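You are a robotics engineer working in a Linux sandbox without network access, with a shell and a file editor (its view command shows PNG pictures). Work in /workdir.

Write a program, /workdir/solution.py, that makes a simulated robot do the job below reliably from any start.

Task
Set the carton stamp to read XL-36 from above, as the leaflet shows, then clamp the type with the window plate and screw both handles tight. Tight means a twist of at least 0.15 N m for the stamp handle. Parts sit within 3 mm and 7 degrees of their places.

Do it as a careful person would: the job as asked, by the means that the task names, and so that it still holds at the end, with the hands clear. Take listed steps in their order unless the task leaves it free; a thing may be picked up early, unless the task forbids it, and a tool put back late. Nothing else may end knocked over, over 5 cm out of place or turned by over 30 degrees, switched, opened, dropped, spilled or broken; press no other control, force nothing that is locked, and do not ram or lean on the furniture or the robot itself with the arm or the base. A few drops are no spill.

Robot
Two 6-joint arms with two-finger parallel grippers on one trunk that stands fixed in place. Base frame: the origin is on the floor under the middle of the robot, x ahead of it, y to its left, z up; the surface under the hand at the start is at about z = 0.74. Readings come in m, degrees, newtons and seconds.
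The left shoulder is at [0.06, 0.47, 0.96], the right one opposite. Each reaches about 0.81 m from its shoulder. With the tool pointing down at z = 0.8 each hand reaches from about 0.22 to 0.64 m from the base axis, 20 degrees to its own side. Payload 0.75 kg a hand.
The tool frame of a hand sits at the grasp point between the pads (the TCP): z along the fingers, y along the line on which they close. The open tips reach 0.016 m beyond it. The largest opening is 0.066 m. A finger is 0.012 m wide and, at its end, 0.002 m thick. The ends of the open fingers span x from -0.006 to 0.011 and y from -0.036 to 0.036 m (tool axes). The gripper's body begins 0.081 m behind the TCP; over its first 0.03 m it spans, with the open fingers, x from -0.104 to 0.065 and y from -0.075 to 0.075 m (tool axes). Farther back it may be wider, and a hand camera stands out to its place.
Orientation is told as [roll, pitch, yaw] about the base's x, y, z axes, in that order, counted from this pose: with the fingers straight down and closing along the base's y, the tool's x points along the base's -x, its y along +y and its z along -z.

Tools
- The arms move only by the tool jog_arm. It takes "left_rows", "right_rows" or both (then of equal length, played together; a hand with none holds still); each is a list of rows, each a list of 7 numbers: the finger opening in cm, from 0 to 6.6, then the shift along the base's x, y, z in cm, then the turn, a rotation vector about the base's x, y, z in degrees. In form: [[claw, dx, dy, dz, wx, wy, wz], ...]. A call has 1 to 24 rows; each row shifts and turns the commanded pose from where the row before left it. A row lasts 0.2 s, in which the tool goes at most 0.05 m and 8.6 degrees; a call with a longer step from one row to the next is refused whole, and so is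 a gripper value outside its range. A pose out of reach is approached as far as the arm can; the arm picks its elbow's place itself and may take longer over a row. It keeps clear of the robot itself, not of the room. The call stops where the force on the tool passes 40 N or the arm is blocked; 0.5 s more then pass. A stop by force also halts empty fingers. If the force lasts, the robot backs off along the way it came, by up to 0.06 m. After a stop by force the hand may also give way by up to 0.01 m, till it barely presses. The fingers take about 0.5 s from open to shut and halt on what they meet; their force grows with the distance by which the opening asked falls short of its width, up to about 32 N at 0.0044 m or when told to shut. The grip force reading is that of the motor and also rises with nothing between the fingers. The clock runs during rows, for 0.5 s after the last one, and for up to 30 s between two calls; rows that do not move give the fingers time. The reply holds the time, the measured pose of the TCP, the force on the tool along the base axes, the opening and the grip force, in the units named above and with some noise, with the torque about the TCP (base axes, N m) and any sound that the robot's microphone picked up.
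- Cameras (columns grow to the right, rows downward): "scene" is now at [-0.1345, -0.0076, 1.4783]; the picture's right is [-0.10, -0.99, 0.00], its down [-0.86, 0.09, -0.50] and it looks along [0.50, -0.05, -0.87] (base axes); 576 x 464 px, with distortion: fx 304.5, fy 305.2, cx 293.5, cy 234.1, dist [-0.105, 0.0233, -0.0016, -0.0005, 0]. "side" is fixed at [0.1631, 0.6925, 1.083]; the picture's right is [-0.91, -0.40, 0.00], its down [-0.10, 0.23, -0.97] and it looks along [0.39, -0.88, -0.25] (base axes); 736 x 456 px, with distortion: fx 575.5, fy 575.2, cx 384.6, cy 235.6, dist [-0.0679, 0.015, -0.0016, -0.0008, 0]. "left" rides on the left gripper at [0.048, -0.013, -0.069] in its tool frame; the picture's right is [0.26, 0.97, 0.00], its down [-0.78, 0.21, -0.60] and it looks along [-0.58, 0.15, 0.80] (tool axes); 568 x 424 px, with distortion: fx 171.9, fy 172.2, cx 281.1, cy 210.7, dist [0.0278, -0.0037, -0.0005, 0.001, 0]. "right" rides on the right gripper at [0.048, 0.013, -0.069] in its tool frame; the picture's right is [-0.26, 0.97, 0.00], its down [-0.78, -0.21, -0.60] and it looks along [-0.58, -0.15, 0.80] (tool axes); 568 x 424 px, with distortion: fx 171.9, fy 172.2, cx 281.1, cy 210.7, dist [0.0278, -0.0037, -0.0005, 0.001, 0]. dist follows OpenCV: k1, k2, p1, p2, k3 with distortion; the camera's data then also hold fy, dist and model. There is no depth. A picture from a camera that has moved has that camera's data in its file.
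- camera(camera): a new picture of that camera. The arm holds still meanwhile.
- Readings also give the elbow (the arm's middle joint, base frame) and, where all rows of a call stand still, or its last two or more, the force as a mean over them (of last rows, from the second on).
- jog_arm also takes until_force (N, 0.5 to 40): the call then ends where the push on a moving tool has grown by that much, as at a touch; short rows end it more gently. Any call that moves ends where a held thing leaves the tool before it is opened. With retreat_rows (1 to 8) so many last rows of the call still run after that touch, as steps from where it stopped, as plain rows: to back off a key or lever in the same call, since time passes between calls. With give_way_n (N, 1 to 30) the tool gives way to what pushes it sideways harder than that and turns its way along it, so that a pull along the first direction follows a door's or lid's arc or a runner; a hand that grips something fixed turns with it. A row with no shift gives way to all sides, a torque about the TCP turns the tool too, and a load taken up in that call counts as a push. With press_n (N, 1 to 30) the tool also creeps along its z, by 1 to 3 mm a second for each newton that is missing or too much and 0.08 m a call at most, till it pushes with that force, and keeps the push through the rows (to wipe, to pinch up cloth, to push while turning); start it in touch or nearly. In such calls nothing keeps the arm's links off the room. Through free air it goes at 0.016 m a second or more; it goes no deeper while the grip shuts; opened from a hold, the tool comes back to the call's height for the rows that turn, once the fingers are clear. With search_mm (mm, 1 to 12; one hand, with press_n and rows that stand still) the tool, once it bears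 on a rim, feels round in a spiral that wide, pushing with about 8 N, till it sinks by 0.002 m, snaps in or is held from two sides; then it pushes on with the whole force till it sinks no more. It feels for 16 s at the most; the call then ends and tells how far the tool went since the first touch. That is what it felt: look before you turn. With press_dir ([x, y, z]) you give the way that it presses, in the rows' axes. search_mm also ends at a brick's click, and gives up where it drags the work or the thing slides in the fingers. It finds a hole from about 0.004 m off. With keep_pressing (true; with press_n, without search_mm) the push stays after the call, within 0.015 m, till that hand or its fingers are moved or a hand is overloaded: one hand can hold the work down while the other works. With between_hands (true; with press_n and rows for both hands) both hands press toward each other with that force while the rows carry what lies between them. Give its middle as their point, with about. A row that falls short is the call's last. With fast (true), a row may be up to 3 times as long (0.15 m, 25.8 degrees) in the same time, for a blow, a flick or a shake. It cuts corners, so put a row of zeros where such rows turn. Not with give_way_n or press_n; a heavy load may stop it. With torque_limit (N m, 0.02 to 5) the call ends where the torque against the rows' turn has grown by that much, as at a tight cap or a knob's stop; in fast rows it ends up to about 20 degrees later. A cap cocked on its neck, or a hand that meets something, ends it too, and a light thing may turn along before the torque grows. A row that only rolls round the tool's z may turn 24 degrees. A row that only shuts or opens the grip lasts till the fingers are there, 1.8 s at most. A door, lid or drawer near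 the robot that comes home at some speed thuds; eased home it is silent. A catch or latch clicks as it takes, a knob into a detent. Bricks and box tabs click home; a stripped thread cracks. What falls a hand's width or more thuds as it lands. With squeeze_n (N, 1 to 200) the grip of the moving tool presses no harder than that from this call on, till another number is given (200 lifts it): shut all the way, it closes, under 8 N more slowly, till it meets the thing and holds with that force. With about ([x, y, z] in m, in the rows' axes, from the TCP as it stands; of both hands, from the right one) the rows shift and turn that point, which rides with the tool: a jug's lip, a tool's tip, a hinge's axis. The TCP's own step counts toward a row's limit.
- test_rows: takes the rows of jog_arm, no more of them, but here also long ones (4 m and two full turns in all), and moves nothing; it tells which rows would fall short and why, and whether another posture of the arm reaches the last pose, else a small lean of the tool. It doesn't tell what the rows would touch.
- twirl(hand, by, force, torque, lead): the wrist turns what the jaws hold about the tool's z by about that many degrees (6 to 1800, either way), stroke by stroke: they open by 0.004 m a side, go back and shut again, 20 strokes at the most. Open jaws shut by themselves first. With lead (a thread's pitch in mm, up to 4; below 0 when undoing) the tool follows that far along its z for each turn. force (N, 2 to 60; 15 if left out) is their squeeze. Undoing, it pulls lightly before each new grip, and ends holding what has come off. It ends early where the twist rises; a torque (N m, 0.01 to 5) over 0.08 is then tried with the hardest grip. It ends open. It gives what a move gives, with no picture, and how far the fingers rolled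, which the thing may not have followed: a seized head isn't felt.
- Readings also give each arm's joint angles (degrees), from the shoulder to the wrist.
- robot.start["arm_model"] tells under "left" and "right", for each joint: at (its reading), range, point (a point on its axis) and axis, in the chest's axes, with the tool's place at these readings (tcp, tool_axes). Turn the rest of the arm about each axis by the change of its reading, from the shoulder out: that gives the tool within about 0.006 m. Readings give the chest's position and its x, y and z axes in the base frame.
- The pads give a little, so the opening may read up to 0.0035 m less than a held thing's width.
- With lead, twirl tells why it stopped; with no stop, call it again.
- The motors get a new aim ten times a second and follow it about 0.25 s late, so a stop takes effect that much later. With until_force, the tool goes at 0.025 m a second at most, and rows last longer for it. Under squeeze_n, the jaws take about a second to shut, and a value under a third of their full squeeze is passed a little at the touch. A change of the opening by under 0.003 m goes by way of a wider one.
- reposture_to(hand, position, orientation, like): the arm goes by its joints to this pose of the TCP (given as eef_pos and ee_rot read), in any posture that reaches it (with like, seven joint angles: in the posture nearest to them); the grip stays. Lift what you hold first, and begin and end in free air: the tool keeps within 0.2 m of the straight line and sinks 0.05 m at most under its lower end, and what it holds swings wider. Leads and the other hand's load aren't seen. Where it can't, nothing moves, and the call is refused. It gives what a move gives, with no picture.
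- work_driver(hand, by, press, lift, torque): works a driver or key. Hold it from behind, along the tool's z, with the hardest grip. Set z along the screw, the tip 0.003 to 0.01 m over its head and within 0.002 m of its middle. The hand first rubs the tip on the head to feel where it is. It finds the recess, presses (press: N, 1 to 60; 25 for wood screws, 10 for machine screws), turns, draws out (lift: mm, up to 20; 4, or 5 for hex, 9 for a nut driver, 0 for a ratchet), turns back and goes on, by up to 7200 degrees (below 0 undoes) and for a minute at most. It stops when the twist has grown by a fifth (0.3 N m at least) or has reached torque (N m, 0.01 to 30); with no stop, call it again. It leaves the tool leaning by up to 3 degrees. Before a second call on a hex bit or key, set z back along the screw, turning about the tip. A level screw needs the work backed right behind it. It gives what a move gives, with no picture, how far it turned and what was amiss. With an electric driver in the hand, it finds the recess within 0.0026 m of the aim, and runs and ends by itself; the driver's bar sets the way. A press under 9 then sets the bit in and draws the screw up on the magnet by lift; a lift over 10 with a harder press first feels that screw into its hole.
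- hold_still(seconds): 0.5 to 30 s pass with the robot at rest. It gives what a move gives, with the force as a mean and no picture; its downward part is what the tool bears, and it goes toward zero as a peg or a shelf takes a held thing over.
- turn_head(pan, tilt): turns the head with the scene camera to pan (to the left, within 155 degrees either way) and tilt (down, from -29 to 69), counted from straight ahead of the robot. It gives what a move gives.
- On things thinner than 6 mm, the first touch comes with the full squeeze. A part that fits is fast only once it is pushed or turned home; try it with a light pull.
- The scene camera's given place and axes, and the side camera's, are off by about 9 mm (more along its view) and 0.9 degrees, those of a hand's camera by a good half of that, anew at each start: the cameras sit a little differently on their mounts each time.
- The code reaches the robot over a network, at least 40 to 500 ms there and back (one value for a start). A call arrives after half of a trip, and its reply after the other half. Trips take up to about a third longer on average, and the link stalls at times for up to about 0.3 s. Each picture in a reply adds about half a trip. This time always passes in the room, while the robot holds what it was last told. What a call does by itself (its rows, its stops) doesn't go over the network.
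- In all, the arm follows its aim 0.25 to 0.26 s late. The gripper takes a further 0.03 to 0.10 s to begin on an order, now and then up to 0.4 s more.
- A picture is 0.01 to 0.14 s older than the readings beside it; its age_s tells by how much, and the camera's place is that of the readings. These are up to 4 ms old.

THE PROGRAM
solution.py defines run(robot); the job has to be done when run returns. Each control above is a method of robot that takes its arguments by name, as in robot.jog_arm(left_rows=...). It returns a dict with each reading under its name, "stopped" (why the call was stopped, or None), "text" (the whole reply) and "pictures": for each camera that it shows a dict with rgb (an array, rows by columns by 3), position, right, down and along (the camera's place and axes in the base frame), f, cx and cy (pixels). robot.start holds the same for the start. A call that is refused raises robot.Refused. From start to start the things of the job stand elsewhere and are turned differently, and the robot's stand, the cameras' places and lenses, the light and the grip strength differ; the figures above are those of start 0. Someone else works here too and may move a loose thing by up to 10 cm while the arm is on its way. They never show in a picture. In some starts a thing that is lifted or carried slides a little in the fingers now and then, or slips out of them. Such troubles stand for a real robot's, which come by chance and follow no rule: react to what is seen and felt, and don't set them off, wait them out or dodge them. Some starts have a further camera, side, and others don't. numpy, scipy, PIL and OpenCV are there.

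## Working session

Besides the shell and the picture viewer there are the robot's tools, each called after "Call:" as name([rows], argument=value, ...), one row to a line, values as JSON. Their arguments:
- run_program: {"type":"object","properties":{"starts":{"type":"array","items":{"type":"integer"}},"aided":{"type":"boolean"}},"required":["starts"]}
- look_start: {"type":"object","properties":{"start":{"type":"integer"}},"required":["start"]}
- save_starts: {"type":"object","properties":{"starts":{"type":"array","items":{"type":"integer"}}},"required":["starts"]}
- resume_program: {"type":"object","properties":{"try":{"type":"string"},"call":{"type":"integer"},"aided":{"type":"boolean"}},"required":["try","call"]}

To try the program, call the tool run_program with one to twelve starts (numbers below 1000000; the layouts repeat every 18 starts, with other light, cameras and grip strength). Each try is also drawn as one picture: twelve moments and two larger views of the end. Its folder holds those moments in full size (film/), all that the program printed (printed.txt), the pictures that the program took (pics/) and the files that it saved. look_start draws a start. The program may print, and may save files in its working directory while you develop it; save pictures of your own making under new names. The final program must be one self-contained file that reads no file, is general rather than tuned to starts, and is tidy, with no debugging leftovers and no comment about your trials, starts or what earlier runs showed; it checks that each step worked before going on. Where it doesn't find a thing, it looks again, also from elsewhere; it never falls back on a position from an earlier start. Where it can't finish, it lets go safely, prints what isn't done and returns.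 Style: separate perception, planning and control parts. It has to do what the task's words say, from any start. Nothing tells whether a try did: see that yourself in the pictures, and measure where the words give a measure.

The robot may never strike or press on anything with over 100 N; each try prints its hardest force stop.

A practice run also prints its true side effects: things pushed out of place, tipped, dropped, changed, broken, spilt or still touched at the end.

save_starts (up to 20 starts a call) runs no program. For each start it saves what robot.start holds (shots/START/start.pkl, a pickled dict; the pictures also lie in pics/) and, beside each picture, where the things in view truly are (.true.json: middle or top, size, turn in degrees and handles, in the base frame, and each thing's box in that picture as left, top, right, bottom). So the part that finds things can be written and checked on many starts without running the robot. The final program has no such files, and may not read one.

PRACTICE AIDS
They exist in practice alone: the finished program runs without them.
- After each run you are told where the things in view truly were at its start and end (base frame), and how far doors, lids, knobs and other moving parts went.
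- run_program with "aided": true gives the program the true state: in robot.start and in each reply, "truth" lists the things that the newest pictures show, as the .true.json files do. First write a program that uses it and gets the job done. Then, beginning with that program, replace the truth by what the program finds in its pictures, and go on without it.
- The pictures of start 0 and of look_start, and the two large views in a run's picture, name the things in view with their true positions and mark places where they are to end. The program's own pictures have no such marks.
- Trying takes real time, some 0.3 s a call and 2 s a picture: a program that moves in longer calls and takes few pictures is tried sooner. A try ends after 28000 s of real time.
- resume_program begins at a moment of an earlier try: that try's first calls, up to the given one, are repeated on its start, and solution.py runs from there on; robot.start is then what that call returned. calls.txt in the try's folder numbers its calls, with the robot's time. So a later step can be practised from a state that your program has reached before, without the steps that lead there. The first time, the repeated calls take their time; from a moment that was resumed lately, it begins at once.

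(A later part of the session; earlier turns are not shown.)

View /workdir/tmp/a.png

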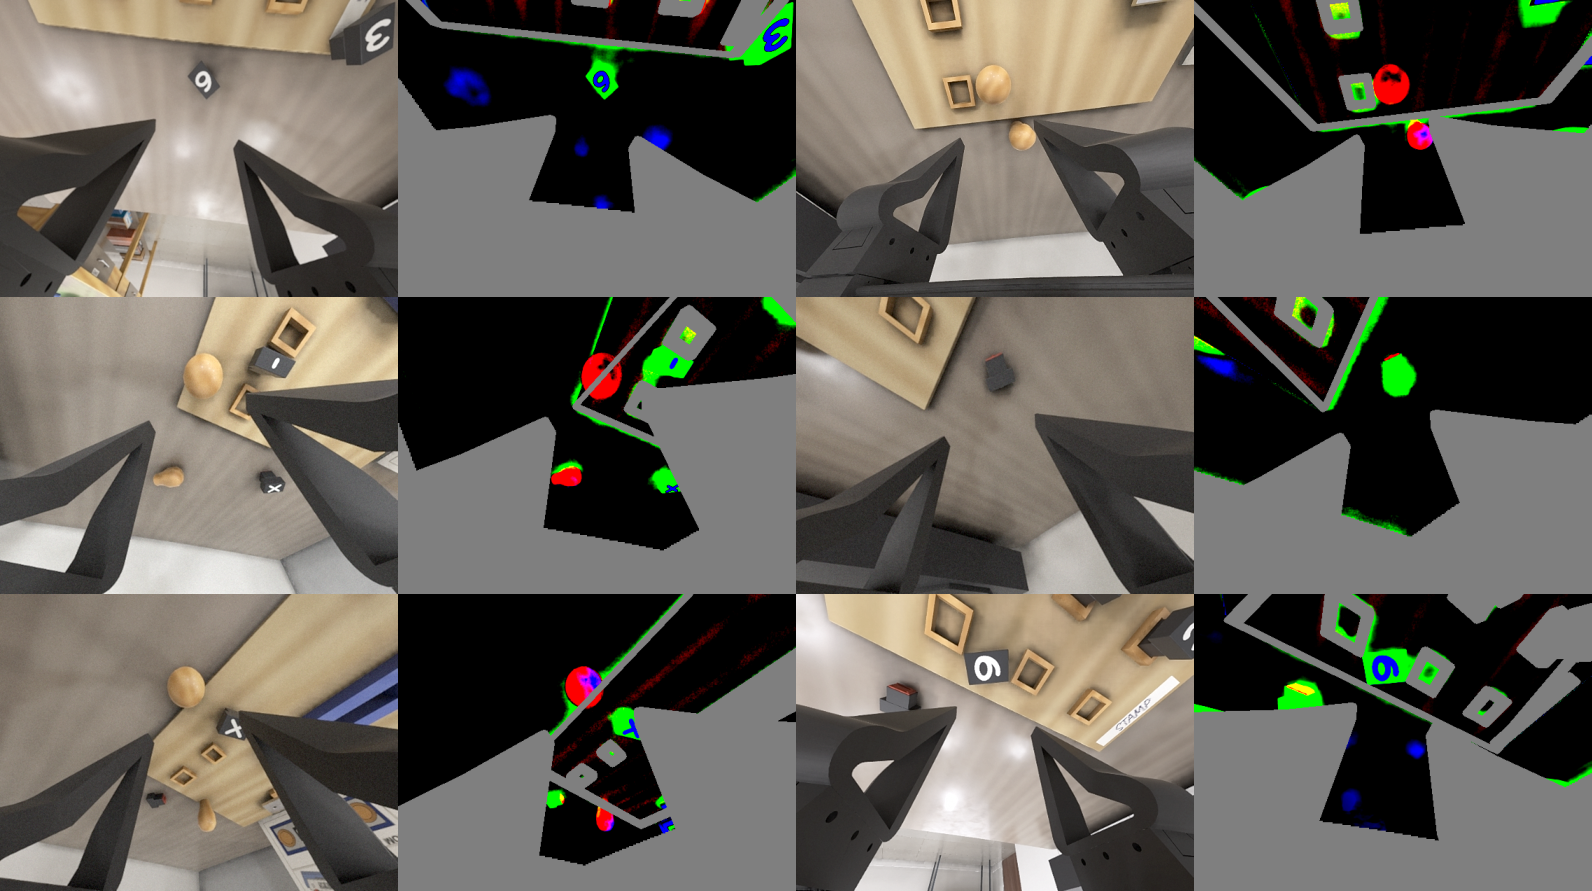

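```bash
cd /workdir && wc -l src/*.py dev/*.py && cat src/a_base.py
```

```text
   143 src/a_base.py
   351 src/b_models.py
   321 src/c_vision.py
    46 src/d_parts.py
   119 src/e_motion.py
   126 src/g_control.py
    28 dev/aid.py
  1116 dev/core.py
    58 dev/dbg.py
    35 dev/kfit.py
    40 dev/kin0.py
    15 dev/rec.py
   120 dev/vis0.py
    28 dev/x1.py
    11 dev/x2.py
    25 dev/x3.py
    22 dev/x4.py
    18 dev/x5.py
    46 dev/xp.py
  2668 total
"""Sets the carton stamp to XL-36, lays the window plate on it and screws both handles tight.

Lengths are in metres and angles in radians. Poses are 4x4 matrices, in the board frame unless
said otherwise: its origin lies on the board under the middle of the stamp frame, x points away
from the robot, y to the left and z up.
"""
import itertools

import cv2
import numpy as np
from scipy.spatial import ConvexHull
from scipy.spatial.transform import Rotation

MM = 1e-3
DEG = np.pi / 180
X, Y, Z = np.eye(3)


class Trouble(Exception):
    """A step cannot be carried out."""


# ======================================================================================
# Geometry
# ======================================================================================

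def unit(vectors):
    return vectors / (np.linalg.norm(vectors, axis=-1, keepdims=True) + 1e-12)


def wrap(angle):
    return (angle + np.pi) % (2 * np.pi) - np.pi


def shift(vector):
    """Pure translation, for one vector or many."""
    vector = np.asarray(vector, float)
    pose = np.tile(np.eye(4), vector.shape[:-1] + (1, 1))
    pose[..., :3, 3] = vector
    return pose


def spin(axis, angle):
    """Pure rotation about a unit axis, for one angle or many."""
    angle = np.asarray(angle, float)[..., None, None]
    cross = np.zeros((4, 4))
    cross[:3, :3] = [[0, -axis[2], axis[1]], [axis[2], 0, -axis[0]], [-axis[1], axis[0], 0]]
    return np.eye(4) + np.sin(angle) * cross + (1 - np.cos(angle)) * (cross @ cross)


def invert(pose):
    result = np.zeros_like(pose)
    result[..., :3, :3] = np.swapaxes(pose[..., :3, :3], -1, -2)
    result[..., :3, 3] = -(result[..., :3, :3] @ pose[..., :3, 3:])[..., 0]
    result[..., 3, 3] = 1
    return result


def carry(pose, points):
    """The points, taken along by one pose or by each of many."""
    if pose.ndim == 2:
        return points @ pose[:3, :3].T + pose[:3, 3]
    return points @ np.swapaxes(pose[..., :3, :3], -1, -2) + pose[..., None, :3, 3]


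def nudge(pose, step, pivot=None):
    """The pose, shifted by step[:3] and turned by step[3:] about a pivot or its own origin."""
    pivot = pose[:3, 3] if pivot is None else pivot
    motion = np.eye(4)
    motion[:3, :3] = cv2.Rodrigues(np.array(step[3:], float))[0]
    motion[:3, 3] = pivot + step[:3] - motion[:3, :3] @ pivot
    return motion @ pose


def gap(goal, pose, pivot=None):
    """The step for which nudge() takes the pose to the goal."""
    pivot = pose[:3, 3] if pivot is None else pivot
    motion = goal @ invert(pose)
    return np.r_[carry(motion, pivot) - pivot, Rotation.from_matrix(motion[:3, :3]).as_rotvec()]


def spreads(position, angle):
    """Six spreads from one or three in millimetres and one or three in degrees."""
    return np.r_[np.ones(3) * position * MM, np.ones(3) * angle * DEG]


def box(xs, ys, zs):
    """Corners of a box whose bounds are given in millimetres."""
    return np.array(list(itertools.product(xs, ys, zs)), float) * MM


def post(rings, sides=8):
    """Corners of an upright post with these (radius, height) rings, given in millimetres."""
    return np.array([(radius * np.cos(angle), radius * np.sin(angle), height) for radius, height in rings
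                     for angle in np.arange(sides) * 2 * np.pi / sides]) * MM


def upright(axis):
    """The shortest rotation that points an axis straight up."""
    axis = unit(np.array(axis, float))
    return spin(unit(np.cross(axis, Z) + 1e-6 * X), np.arccos(axis[2]))


def solids_of(pieces):
    """The bounding planes of convex pieces, twelve to a piece."""
    faces = [np.unique(ConvexHull(piece).equations.round(7), axis=0) for piece in pieces]
    return np.array([np.resize(planes, (12, 4)) for planes in faces])


def skin_of(pieces, spacing):
    """Points spread over the faces of convex pieces, one to a cell of the given size."""
    points = list(pieces)
    for piece in pieces:
        for triangle in piece[ConvexHull(piece).simplices]:
            count = int(np.linalg.norm(triangle - np.roll(triangle, 1, 0), axis=1).max() / spacing) + 1
            shares = [(a, b, count - a - b) for a in range(count + 1) for b in range(count + 1 - a)]
            points.append(np.array(shares) / count @ triangle)
    points = np.vstack(points)
    kept = np.unique(np.round(points / spacing), axis=0, return_index=True)[1]
    return np.unique(np.vstack(list(pieces) + [points[kept]]), axis=0)


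def distances(solids, points):
    """A lower bound of each point's distance from each solid; negative inside."""
    heights = points @ solids[..., :3].reshape(-1, 3).T + solids[..., 3].ravel()
    return heights.reshape(points.shape[:-1] + solids.shape[:2]).max(-1)


def screened(solids, eye, points, reach=1.0):
    """Whether a solid lies on the line of sight from the eye to each point."""
    if not len(solids) or not len(points):
        return np.zeros(len(points), bool)
    at_eye = (solids[..., :3] @ eye + solids[..., 3] + 0.3 * MM).astype(np.float32)
    slopes = (points - eye) @ solids[..., :3].reshape(-1, 3).T + 1e-12
    slopes = slopes.astype(np.float32).reshape((len(points),) + solids.shape[:2])
    crossings = -at_eye / slopes
    enter = np.where(slopes < 0, crossings, 0).max(-1)
    leave = np.where(slopes > 0, crossings, reach).min(-1)
    return (enter < np.minimum(leave, reach)).any(-1)


def placed(solids, pose):
    return solids @ invert(pose)
```

```bash
cd /workdir && cat src/b_models.py
```

```text
# ======================================================================================
# Models: the arms, the board and the parts
# ======================================================================================

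TABLE_HEIGHT = 0.74
BOARD_THICKNESS = 11 * MM
BOARD_X, BOARD_Y = (-140, 180), (-245, 245)
FRAME_TOP, SLOT_LENGTH = 18 * MM, 94.5 * MM
TYPE_TOP = 32 * MM
PLATE_THICKNESS = 5 * MM
STUD_TOP, STUD_Y = 49 * MM, 70 * MM
HANDLE_HEIGHT, BULB_HEIGHT, BULB_RADIUS = 49 * MM, 32 * MM, 16 * MM
WIDEST_OPENING = 66 * MM
EMPTY_SOCKETS = [(-65, 205, 20.3), (15, 205, 18), (95, 205, 19), (-65, -140, 12.7), (-65, -205, 22)]
SPARE_TYPES = [(-65, 140, 16.8), (15, 140, 23.4), (95, 140, 25)]


class Chain:
    """One arm's nominal kinematics, from its shoulder to the tool."""

    UPPER = np.array([0.05955, 0, 0.3])
    FOREARM, WRIST = 0.3, 0.19974
    MASSES = [(1, 0.79, (0.043, 0, 0.216)), (2, 0.32, (0, 0, 0.105)), (3, 0.41, (0, 0, 0.252)),
              (4, 0.115, (0, 0, 0.047)), (5, 0.42, (-0.034, 0, 0.095)), (5, 0.17, (0, 0, 0.15))]

    def __init__(self, sign):
        self.sign = sign
        self.axes = [sign * Z, Y, Y, sign * Z, Y, sign * Z]
        self.links = shift([0 * Z, 0 * Z, self.UPPER, 0 * Z, self.FOREARM * Z, 0 * Z])

    def frames(self, joints):
        """The frame of each joint and, last, that of the tool."""
        frames, frame = [], np.eye(4)
        for link, axis, angle in zip(self.links, self.axes, np.moveaxis(joints, -1, 0)):
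            frame = frame @ link @ spin(axis, angle)
            frames.append(frame)
        return frames + [frame @ shift(self.WRIST * Z)]

    def tool(self, joints):
        return self.frames(joints)[-1]

    def joints(self, tool):
        """Joint angles with the elbow up; it is straight where the wrist is out of reach."""
        wrist = tool[..., :3, 3] - self.WRIST * tool[..., :3, 2]
        upper, crook = np.linalg.norm(self.UPPER), np.arctan2(self.UPPER[0], self.UPPER[2])
        cosine = ((wrist ** 2).sum(-1) - upper ** 2 - self.FOREARM ** 2) / (2 * upper * self.FOREARM)
        bend = np.arccos(np.clip(cosine, -1, 1))
        waist = np.arctan2(wrist[..., 1], wrist[..., 0])
        lean = (np.arctan2(np.hypot(wrist[..., 0], wrist[..., 1]), wrist[..., 2])
                - np.arctan2(self.FOREARM * np.sin(bend), upper + self.FOREARM * np.cos(bend)))
        rest = spin(Y, -lean - bend) @ spin(Z, -waist) @ tool
        return np.stack([self.sign * waist, lean - crook, bend + crook,
                         self.sign * np.arctan2(rest[..., 1, 2], rest[..., 0, 2]),
                         np.arccos(np.clip(rest[..., 2, 2], -1, 1)),
                         self.sign * np.arctan2(rest[..., 2, 1], -rest[..., 2, 0])], -1)

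    def jacobian(self, joints, point, base=np.eye(4)):
        """How each joint shifts a point of the tool and turns the tool."""
        frames = base @ np.array(self.frames(joints))
        axes = np.array([frame[:3, :3] @ axis for frame, axis in zip(frames, self.axes)])
        return np.c_[np.cross(axes, carry(frames[-1], point) - frames[:6, :3, 3]), axes].T

    def loads(self, joints):
        """The torque of the arm's own weight on each joint."""
        frames = self.frames(joints)
        torques = np.zeros(np.shape(joints))
        for link, mass, centre in self.MASSES:
            place = frames[link][..., :3, :3] @ np.array(centre) + frames[link][..., :3, 3]
            for joint in range(link + 1):
                axis = frames[joint][..., :3, :3] @ self.axes[joint]
                lever = place - frames[joint][..., :3, 3]
                torques[..., joint] -= 9.81 * mass * (axis[..., 0] * lever[..., 1]
                                                      - axis[..., 1] * lever[..., 0])
        return torques


class Outline:
    """Points on the edges of a thing, with the step to the next one and the brighter side."""

    def __init__(self, points, steps, brighter=None):
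        self.points, self.steps = points, steps
        self.brighter = np.zeros_like(points) if brighter is None else brighter

    @classmethod
    def along(cls, segments, spacing, brighter=None):
        points, steps, owners = [], [], []
        for index, (start, end) in enumerate(np.array(segments, float)):
            count = max(1, round(np.linalg.norm(end - start) / spacing))
            points.extend(start + np.outer(np.arange(count) + 0.5, end - start) / count)
            steps.extend([(end - start) / count] * count)
            owners.extend([index] * count)
        return cls(np.array(points), np.array(steps),
                   None if brighter is None else np.array(brighter)[owners])

    def __getitem__(self, chosen):
        return Outline(self.points[chosen], self.steps[chosen], self.brighter[chosen])

    def __add__(self, other):
        return Outline(np.vstack([self.points, other.points]), np.vstack([self.steps, other.steps]),
                       np.vstack([self.brighter, other.brighter]))


def ring(xs, ys, z):
    """The four sides of a level rectangle, given in millimetres."""
    corners = box(xs, ys, [z])[[0, 1, 3, 2]]
    return list(zip(corners, np.roll(corners, 1, axis=0)))


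def uprights(xs, ys, zs):
    return list(box(xs, ys, zs).reshape(4, 2, 3))


def walls(outer_x, outer_y, inner_x, inner_y, zs):
    """The four boxes that make a rectangular rim."""
    return [box((outer_x[0], inner_x[0]), outer_y, zs), box((inner_x[1], outer_x[1]), outer_y, zs),
            box(outer_x, (outer_y[0], inner_y[0]), zs), box(outer_x, (inner_y[1], outer_y[1]), zs)]


def both(half, middle=0):
    return middle - half, middle + half


class Hand:
    """The shape of a hand in its tool frame."""

    SECTIONS = [((-1.5, 9.5), (0, 2.6), 15.5), ((-16, 17.5), (0, 19.5), -25),
                ((-25, 25), (0, 29), -50), ((-20, 20), (0, 29), -78)]
    TIP = np.array([4, 0, 15.5]) * MM

    def __init__(self, sign):
        sections = [box(xs, ys, [z]) for xs, ys, z in self.SECTIONS]
        self.finger = [np.vstack(pair) for pair in zip(sections, sections[1:])]
        body = [box(both(18), both(75), (-92, -81)), box(both(32), both(75), (-103, -92)),
                box((30, 68), both(14, 13 * sign), (-100, -68)),
                box((-115, -30), both(24), (-137, -95)), box((-35, 30), both(35), (-230, -100))]
        finger = np.vstack([skin_of(self.finger[:1], 5 * MM), skin_of(self.finger[1:], 10 * MM)])
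        body = skin_of(body, 16 * MM)
        self._skin = np.vstack([finger, finger * (1, -1, 1), body])
        self._sides = np.outer(np.repeat([0.5, -0.5, 0], [len(finger), len(finger), len(body)]), Y)
        self.margins = np.interp(self._skin[:, 2], [-0.08, -0.02, 0.01], [7 * MM, 2 * MM, 0])

    def skin(self, opening):
        return self._skin + opening * self._sides

    def fingers(self, opening):
        pieces = [piece + opening / 2 * Y for piece in self.finger]
        return pieces + [piece * (1, -1, 1) for piece in pieces]


class Fingertips:
    """The edges of the empty fingers that a hand's camera sees against the background."""

    solids = ()

    def __init__(self, opening):
        far, near, outer, far_root, outer_root = np.array(
            [(-1.1, 0, 15.5), (9.3, 0, 15.5), (8.4, 2.6, 15.5), (-13.3, 3.3, -18),
             (15.6, 16.6, -18)]) * MM + opening / 2 * Y
        segments = np.array([(far, near), (near, outer), (far, far_root), (outer, outer_root)])
        brighter = np.array([Z, Z, -X - Y, X + Y])
        mirror = (1, -1, 1)
        self.edges = Outline.along(np.vstack([segments, segments * mirror]), 1.2 * MM,
                                   np.vstack([brighter, brighter * mirror]))

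    def outline(self, eye):
        return self.edges


class Board:
    """The board with everything that is fixed to it."""

    def __init__(self):
        frame, slot = (both(27), both(90)), (both(10.5), both(47.2))
        rests = [((85, 155), both(5, y)) for y in (-17, -123)]
        rims = [(both(15, x), both(width / 2 + 5, y), both(11, x), both(width / 2 + 1, y))
                for x, y, width in EMPTY_SOCKETS + SPARE_TYPES]
        spares = [box(both(half, x), both(width / 2, y), zs)
                  for x, y, width in SPARE_TYPES for half, zs in ((10, (0, 18)), (16, (18, 32)))]
        pieces = ([box(BOARD_X, BOARD_Y, (-30, 0))] + walls(*frame, *slot, (0, 18))
                  + [post([(3.2, 18), (3.2, 49)]) + y * Y for y in both(STUD_Y)]
                  + [box(*rest, (0, 10)) for rest in rests] + spares
                  + [piece for rim in rims for piece in walls(*rim, (0, 8.3))])
        sides = [np.vstack([side, np.array(side) - BOARD_THICKNESS * Z]) for side in ring(BOARD_X, BOARD_Y, 0)]
        self.pieces = pieces[1:] + sides + [box((-136, -118), (144, 237), [0])]
        self.solids = solids_of(pieces)
        leaflet = np.vstack([box((192, 420), both(255), [-11]), box((322, 420), both(255), [270])])
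        self.surroundings = solids_of([leaflet, box(both(900), both(900), (-90, -11))])
        wooden = ([side for rest in rests for side in ring(*rest, 10)]
                  + [side for rim in rims for side in ring(*rim[2:], 8.3) + ring(*rim[:2], 8.3)])
        self.edges = Outline.along(wooden, 5 * MM)
        for sides, outside, spacing in ((ring(*frame, 18), 0, 3), (ring(*frame, 0), 1, 3), (ring(*slot, 18), 1, 3),
                                        (uprights(*frame, (0, 18)), 0, 3), (ring(BOARD_X, BOARD_Y, 0), -1, 5)):
            self.edges += Outline.along(sides, spacing * MM, [outside * unit((a + b) * (1, 1, 0)) for a, b in sides])

    def outline(self, eye):
        return self.edges

    @staticmethod
    def covers(points, margin=0.0):
        x, y = points[..., 0], points[..., 1]
        return ((x > BOARD_X[0] * MM - margin) & (x < BOARD_X[1] * MM + margin)
                & (abs(y) < BOARD_Y[1] * MM + margin))

    @staticmethod
    def near(points):
        """Whether each point is over the part of the table on which loose things may lie."""
        return (points[..., 0] > -0.33) & (points[..., 0] < 0.26) & (abs(points[..., 1]) < 0.55)

    @classmethod
    def ground(cls, points):
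        """The height of the board or of the table under each point."""
        return np.where(cls.covers(points), 0.0, -BOARD_THICKNESS)


class Shape:
    """A kind of loose part, in its own frame: z is up and 0 at its foot when it is in its place.

    Its grips are (closing axis, point between the pads, width, how far the fingertips pass it).
    """

    strokes = ()
    turns = (0,)

    def __init__(self, name, colour, pieces, ups, grips):
        self.name, self.colour, self.pieces, self.grips = name, colour, pieces, grips
        self.corners = np.vstack(pieces)
        self.centre = (self.corners.min(0) + self.corners.max(0)) / 2
        self.solids = self.bulk = solids_of([piece[::len(piece) // 16 or 1] for piece in pieces])
        self.skin = skin_of(pieces, 6 * MM)
        self.rests = [self.resting(upright(up), np.zeros(3)) for up in ups]

    def resting(self, turn, spot):
        """The pose with this turn that has its middle over the spot and its lowest point level with it."""
        middle, lowest = carry(turn, self.centre), carry(turn, self.corners)[:, 2].min()
        return shift(spot - (middle[0], middle[1], lowest)) @ turn


class Type(Shape):
    """A T-shaped type with a white sign on its head; it reads along x."""

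    STROKE = 3.6 * MM

    def __init__(self, name, width, strokes, turns=(0,)):
        xs = both(width / 2)
        head, stem, rubber = box(xs, both(16), (18, 32)), box(xs, both(10), (2, 18)), box(xs, both(8.7), (0, 2))
        aslant = [(0, side * np.sin(68 * DEG), np.cos(68 * DEG)) for side in (1, -1)]
        super().__init__(name, "dark", [head, stem, rubber], [Z, X, -X, *aslant, -Z],
                         [(Y, 25 * MM * Z, 32 * MM, 3 * MM), (X, 22 * MM * Z, width * MM, 4 * MM)])
        self.width, self.turns, self.seen_pieces = width * MM, turns, [head, stem]
        self.strokes = [np.c_[np.reshape(stroke, (-1, 2)) * MM, np.full(len(stroke) // 2, TYPE_TOP)]
                        for stroke in strokes]
        self.edges, self.faces = box_edges([head, stem], 1.2 * MM)
        self.sign = self._sign_outline()

    def _sign_outline(self):
        middle = Outline.along([pair for stroke in self.strokes for pair in zip(stroke, stroke[1:])], 0.4 * MM)
        ends = np.array([stroke[end] for stroke in self.strokes for end in (0, -1)])
        across = unit(np.cross(middle.steps[1::3], Z))
        fan = spin(Z, np.arange(10) * 36 * DEG)[:, :3, 0]
        outward = np.vstack([across, -across, np.tile(fan, (len(ends), 1))])
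        points = np.vstack([middle.points[1::3]] * 2 + [np.repeat(ends, 10, 0)]) + outward * self.STROKE / 2
        room = np.linalg.norm(points[:, None] - middle.points, axis=-1).min(1)
        return Outline(points, 1.2 * MM * np.cross(outward, Z), -outward)[room > 0.47 * self.STROKE]

    def outline(self, eye):
        edges = silhouette(self.edges, self.faces, eye)
        return edges + self.sign if unit(eye - TYPE_TOP * Z)[2] > 0.2 else edges


class Handle(Shape):
    """A pear-shaped wooden knob with a threaded hole in its foot."""

    PROFILE = [(10.5, 0), (10.5, 8), (16, 27), (16, 38), (12.5, 45), (7, 49)]
    turns = np.arange(24) * 15 * DEG

    def __init__(self):
        pieces = [post(rings, 16) for rings in zip(self.PROFILE, self.PROFILE[1:])]
        super().__init__("handle", "orange", pieces, [Z, (np.sin(78 * DEG), 0, np.cos(78 * DEG)), X],
                         [(Y, BULB_HEIGHT * Z, 2 * BULB_RADIUS, 8 * MM)])
        self.seen_pieces = pieces
        self.solids = solids_of([post([(0.93 * radius, height) for radius, height in self.PROFILE[first:first + 2]])
                                 for first in range(4)])
        corners = np.array([(0, 0)] + self.PROFILE + [(0, 49)]) * MM
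        normals = unit(np.diff(corners, axis=0)[:, ::-1] * (1, -1))
        rows = [(start + share * (end - start), normal)
                for start, end, normal in zip(corners[1:-2], corners[2:], normals[1:])
                for share in np.arange(0.75 * MM, np.linalg.norm(end - start), 1.5 * MM) / np.linalg.norm(end - start)]
        self.flanks = np.array(rows)
        self.creases = np.array(list(zip(corners[1:-1], normals, normals[1:])))

    def outline(self, eye):
        def turned(profile, angles):
            return np.stack([profile[..., 0] * np.cos(angles), profile[..., 0] * np.sin(angles),
                             profile[..., 1] + 0 * angles], -1)

        angles = np.arange(48)[:, None] * 7.5 * DEG
        points, below, above = (turned(self.creases[:, part], angles).reshape(-1, 3) for part in range(3))
        creases = silhouette(Outline(points, np.cross(Z, points) * 7.5 * DEG, below + above),
                             np.stack([below, above], 1), eye)
        places, normals = self.flanks[:, 0], self.flanks[:, 1]
        cosine = (((places - (0, eye[2])) * normals).sum(1) / (normals[:, 0] * np.hypot(*eye[:2]) + 1e-9))
        places, normals, half = places[abs(cosine) < 1], normals[abs(cosine) < 1], np.arccos(cosine[abs(cosine) < 1])
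        angles = np.arctan2(eye[1], eye[0]) + np.array([half, -half])
        flanks = [turned(part, angles).reshape(-1, 3) for part in (places, normals[:, ::-1] * (-1.5 * MM, 1.5 * MM), normals)]
        return creases + Outline(*flanks)


class Plate(Shape):
    """The window plate, with a hole for a stud at either end."""

    turns = (0, np.pi)

    def __init__(self):
        outer, window = (both(21), both(85)), (both(11.8), both(47.15))
        grips = [(Y, np.array([0, end * 66.1, height]) * MM, 37.8 * MM, 2.5 * MM)
                 for end in (1, -1) for height in (2.5, 5)]
        grips += [(X, np.array([0, y, 5]) * MM, 42 * MM, 2.5 * MM) for y in (-40, 0, 40)]
        super().__init__("plate", "grey", walls(*outer, *window, (0, 5)), [Z], grips)
        self.seen_pieces = self.pieces
        holes = [post([(3.7, 5)], 12) + y * Y for y in both(STUD_Y)]
        self.edges = Outline.along([side for rim in (outer, window) for z in (0, 5) for side in ring(*rim, z)]
                                   + [side for hole in holes for side in zip(hole, np.roll(hole, 1, 0))], 2 * MM)

    def outline(self, eye):
        return self.edges


def box_edges(boxes, spacing):
    """The outline of all edges of some boxes, and the normals of the two faces at each point."""
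    sides = [(a, b) for corners in boxes for a, b in itertools.combinations(corners, 2) if (a != b).sum() == 1]
    outward = [np.sign(np.round((a + b) / 2 - corners.mean(0), 6)) for corners in boxes
               for a, b in itertools.combinations(corners, 2) if (a != b).sum() == 1]
    edges = Outline.along(sides, spacing, outward)
    return edges, np.array([np.diag(signs)[signs != 0] for signs in edges.brighter])


def silhouette(edges, faces, eye):
    """Those edges at which one face is turned to the eye and the other away."""
    return edges[np.einsum("pfi,pi->pf", faces, eye - edges.points).prod(1) < 0]


BOARD, PLATE, HANDLE = Board(), Plate(), Handle()
TYPES = [
    Type("X", 22, [(-7, 8, 7, -8), (-7, -8, 7, 8)], (0, np.pi)),
    Type("L", 18, [(-4.1, 8.1, -4.1, -7.9, 5, -7.9)]),
    Type("-", 12.7, [(-1.8, 0, 1.8, 0)], (0, np.pi)),
    Type("3", 18.9, [(-4.7, 5.4, -2.9, 7.3, 0, 8.1, 2.9, 7.3, 4.6, 4.8, 4, 2, 1.9, 0.5, -0.3, 0.2),
                     (-0.3, 0.2, 2.5, -0.2, 4.7, -2, 5.1, -4.5, 3.5, -7.1, 0, -8.1, -3.3, -7.2, -5.2, -5.2)]),
    Type("6", 20.3, [(3.9, 7.9, 1, 8, -2.4, 6.8, -5, 3.5, -6.2, -1, -6.1, -4, -4, -7, 0, -8, 4, -7, 6.2, -3.5,
                      5.2, 0, 2, 1.9, -1.5, 2, -4.7, 0.3, -6.1, -2.5)]),
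]
```

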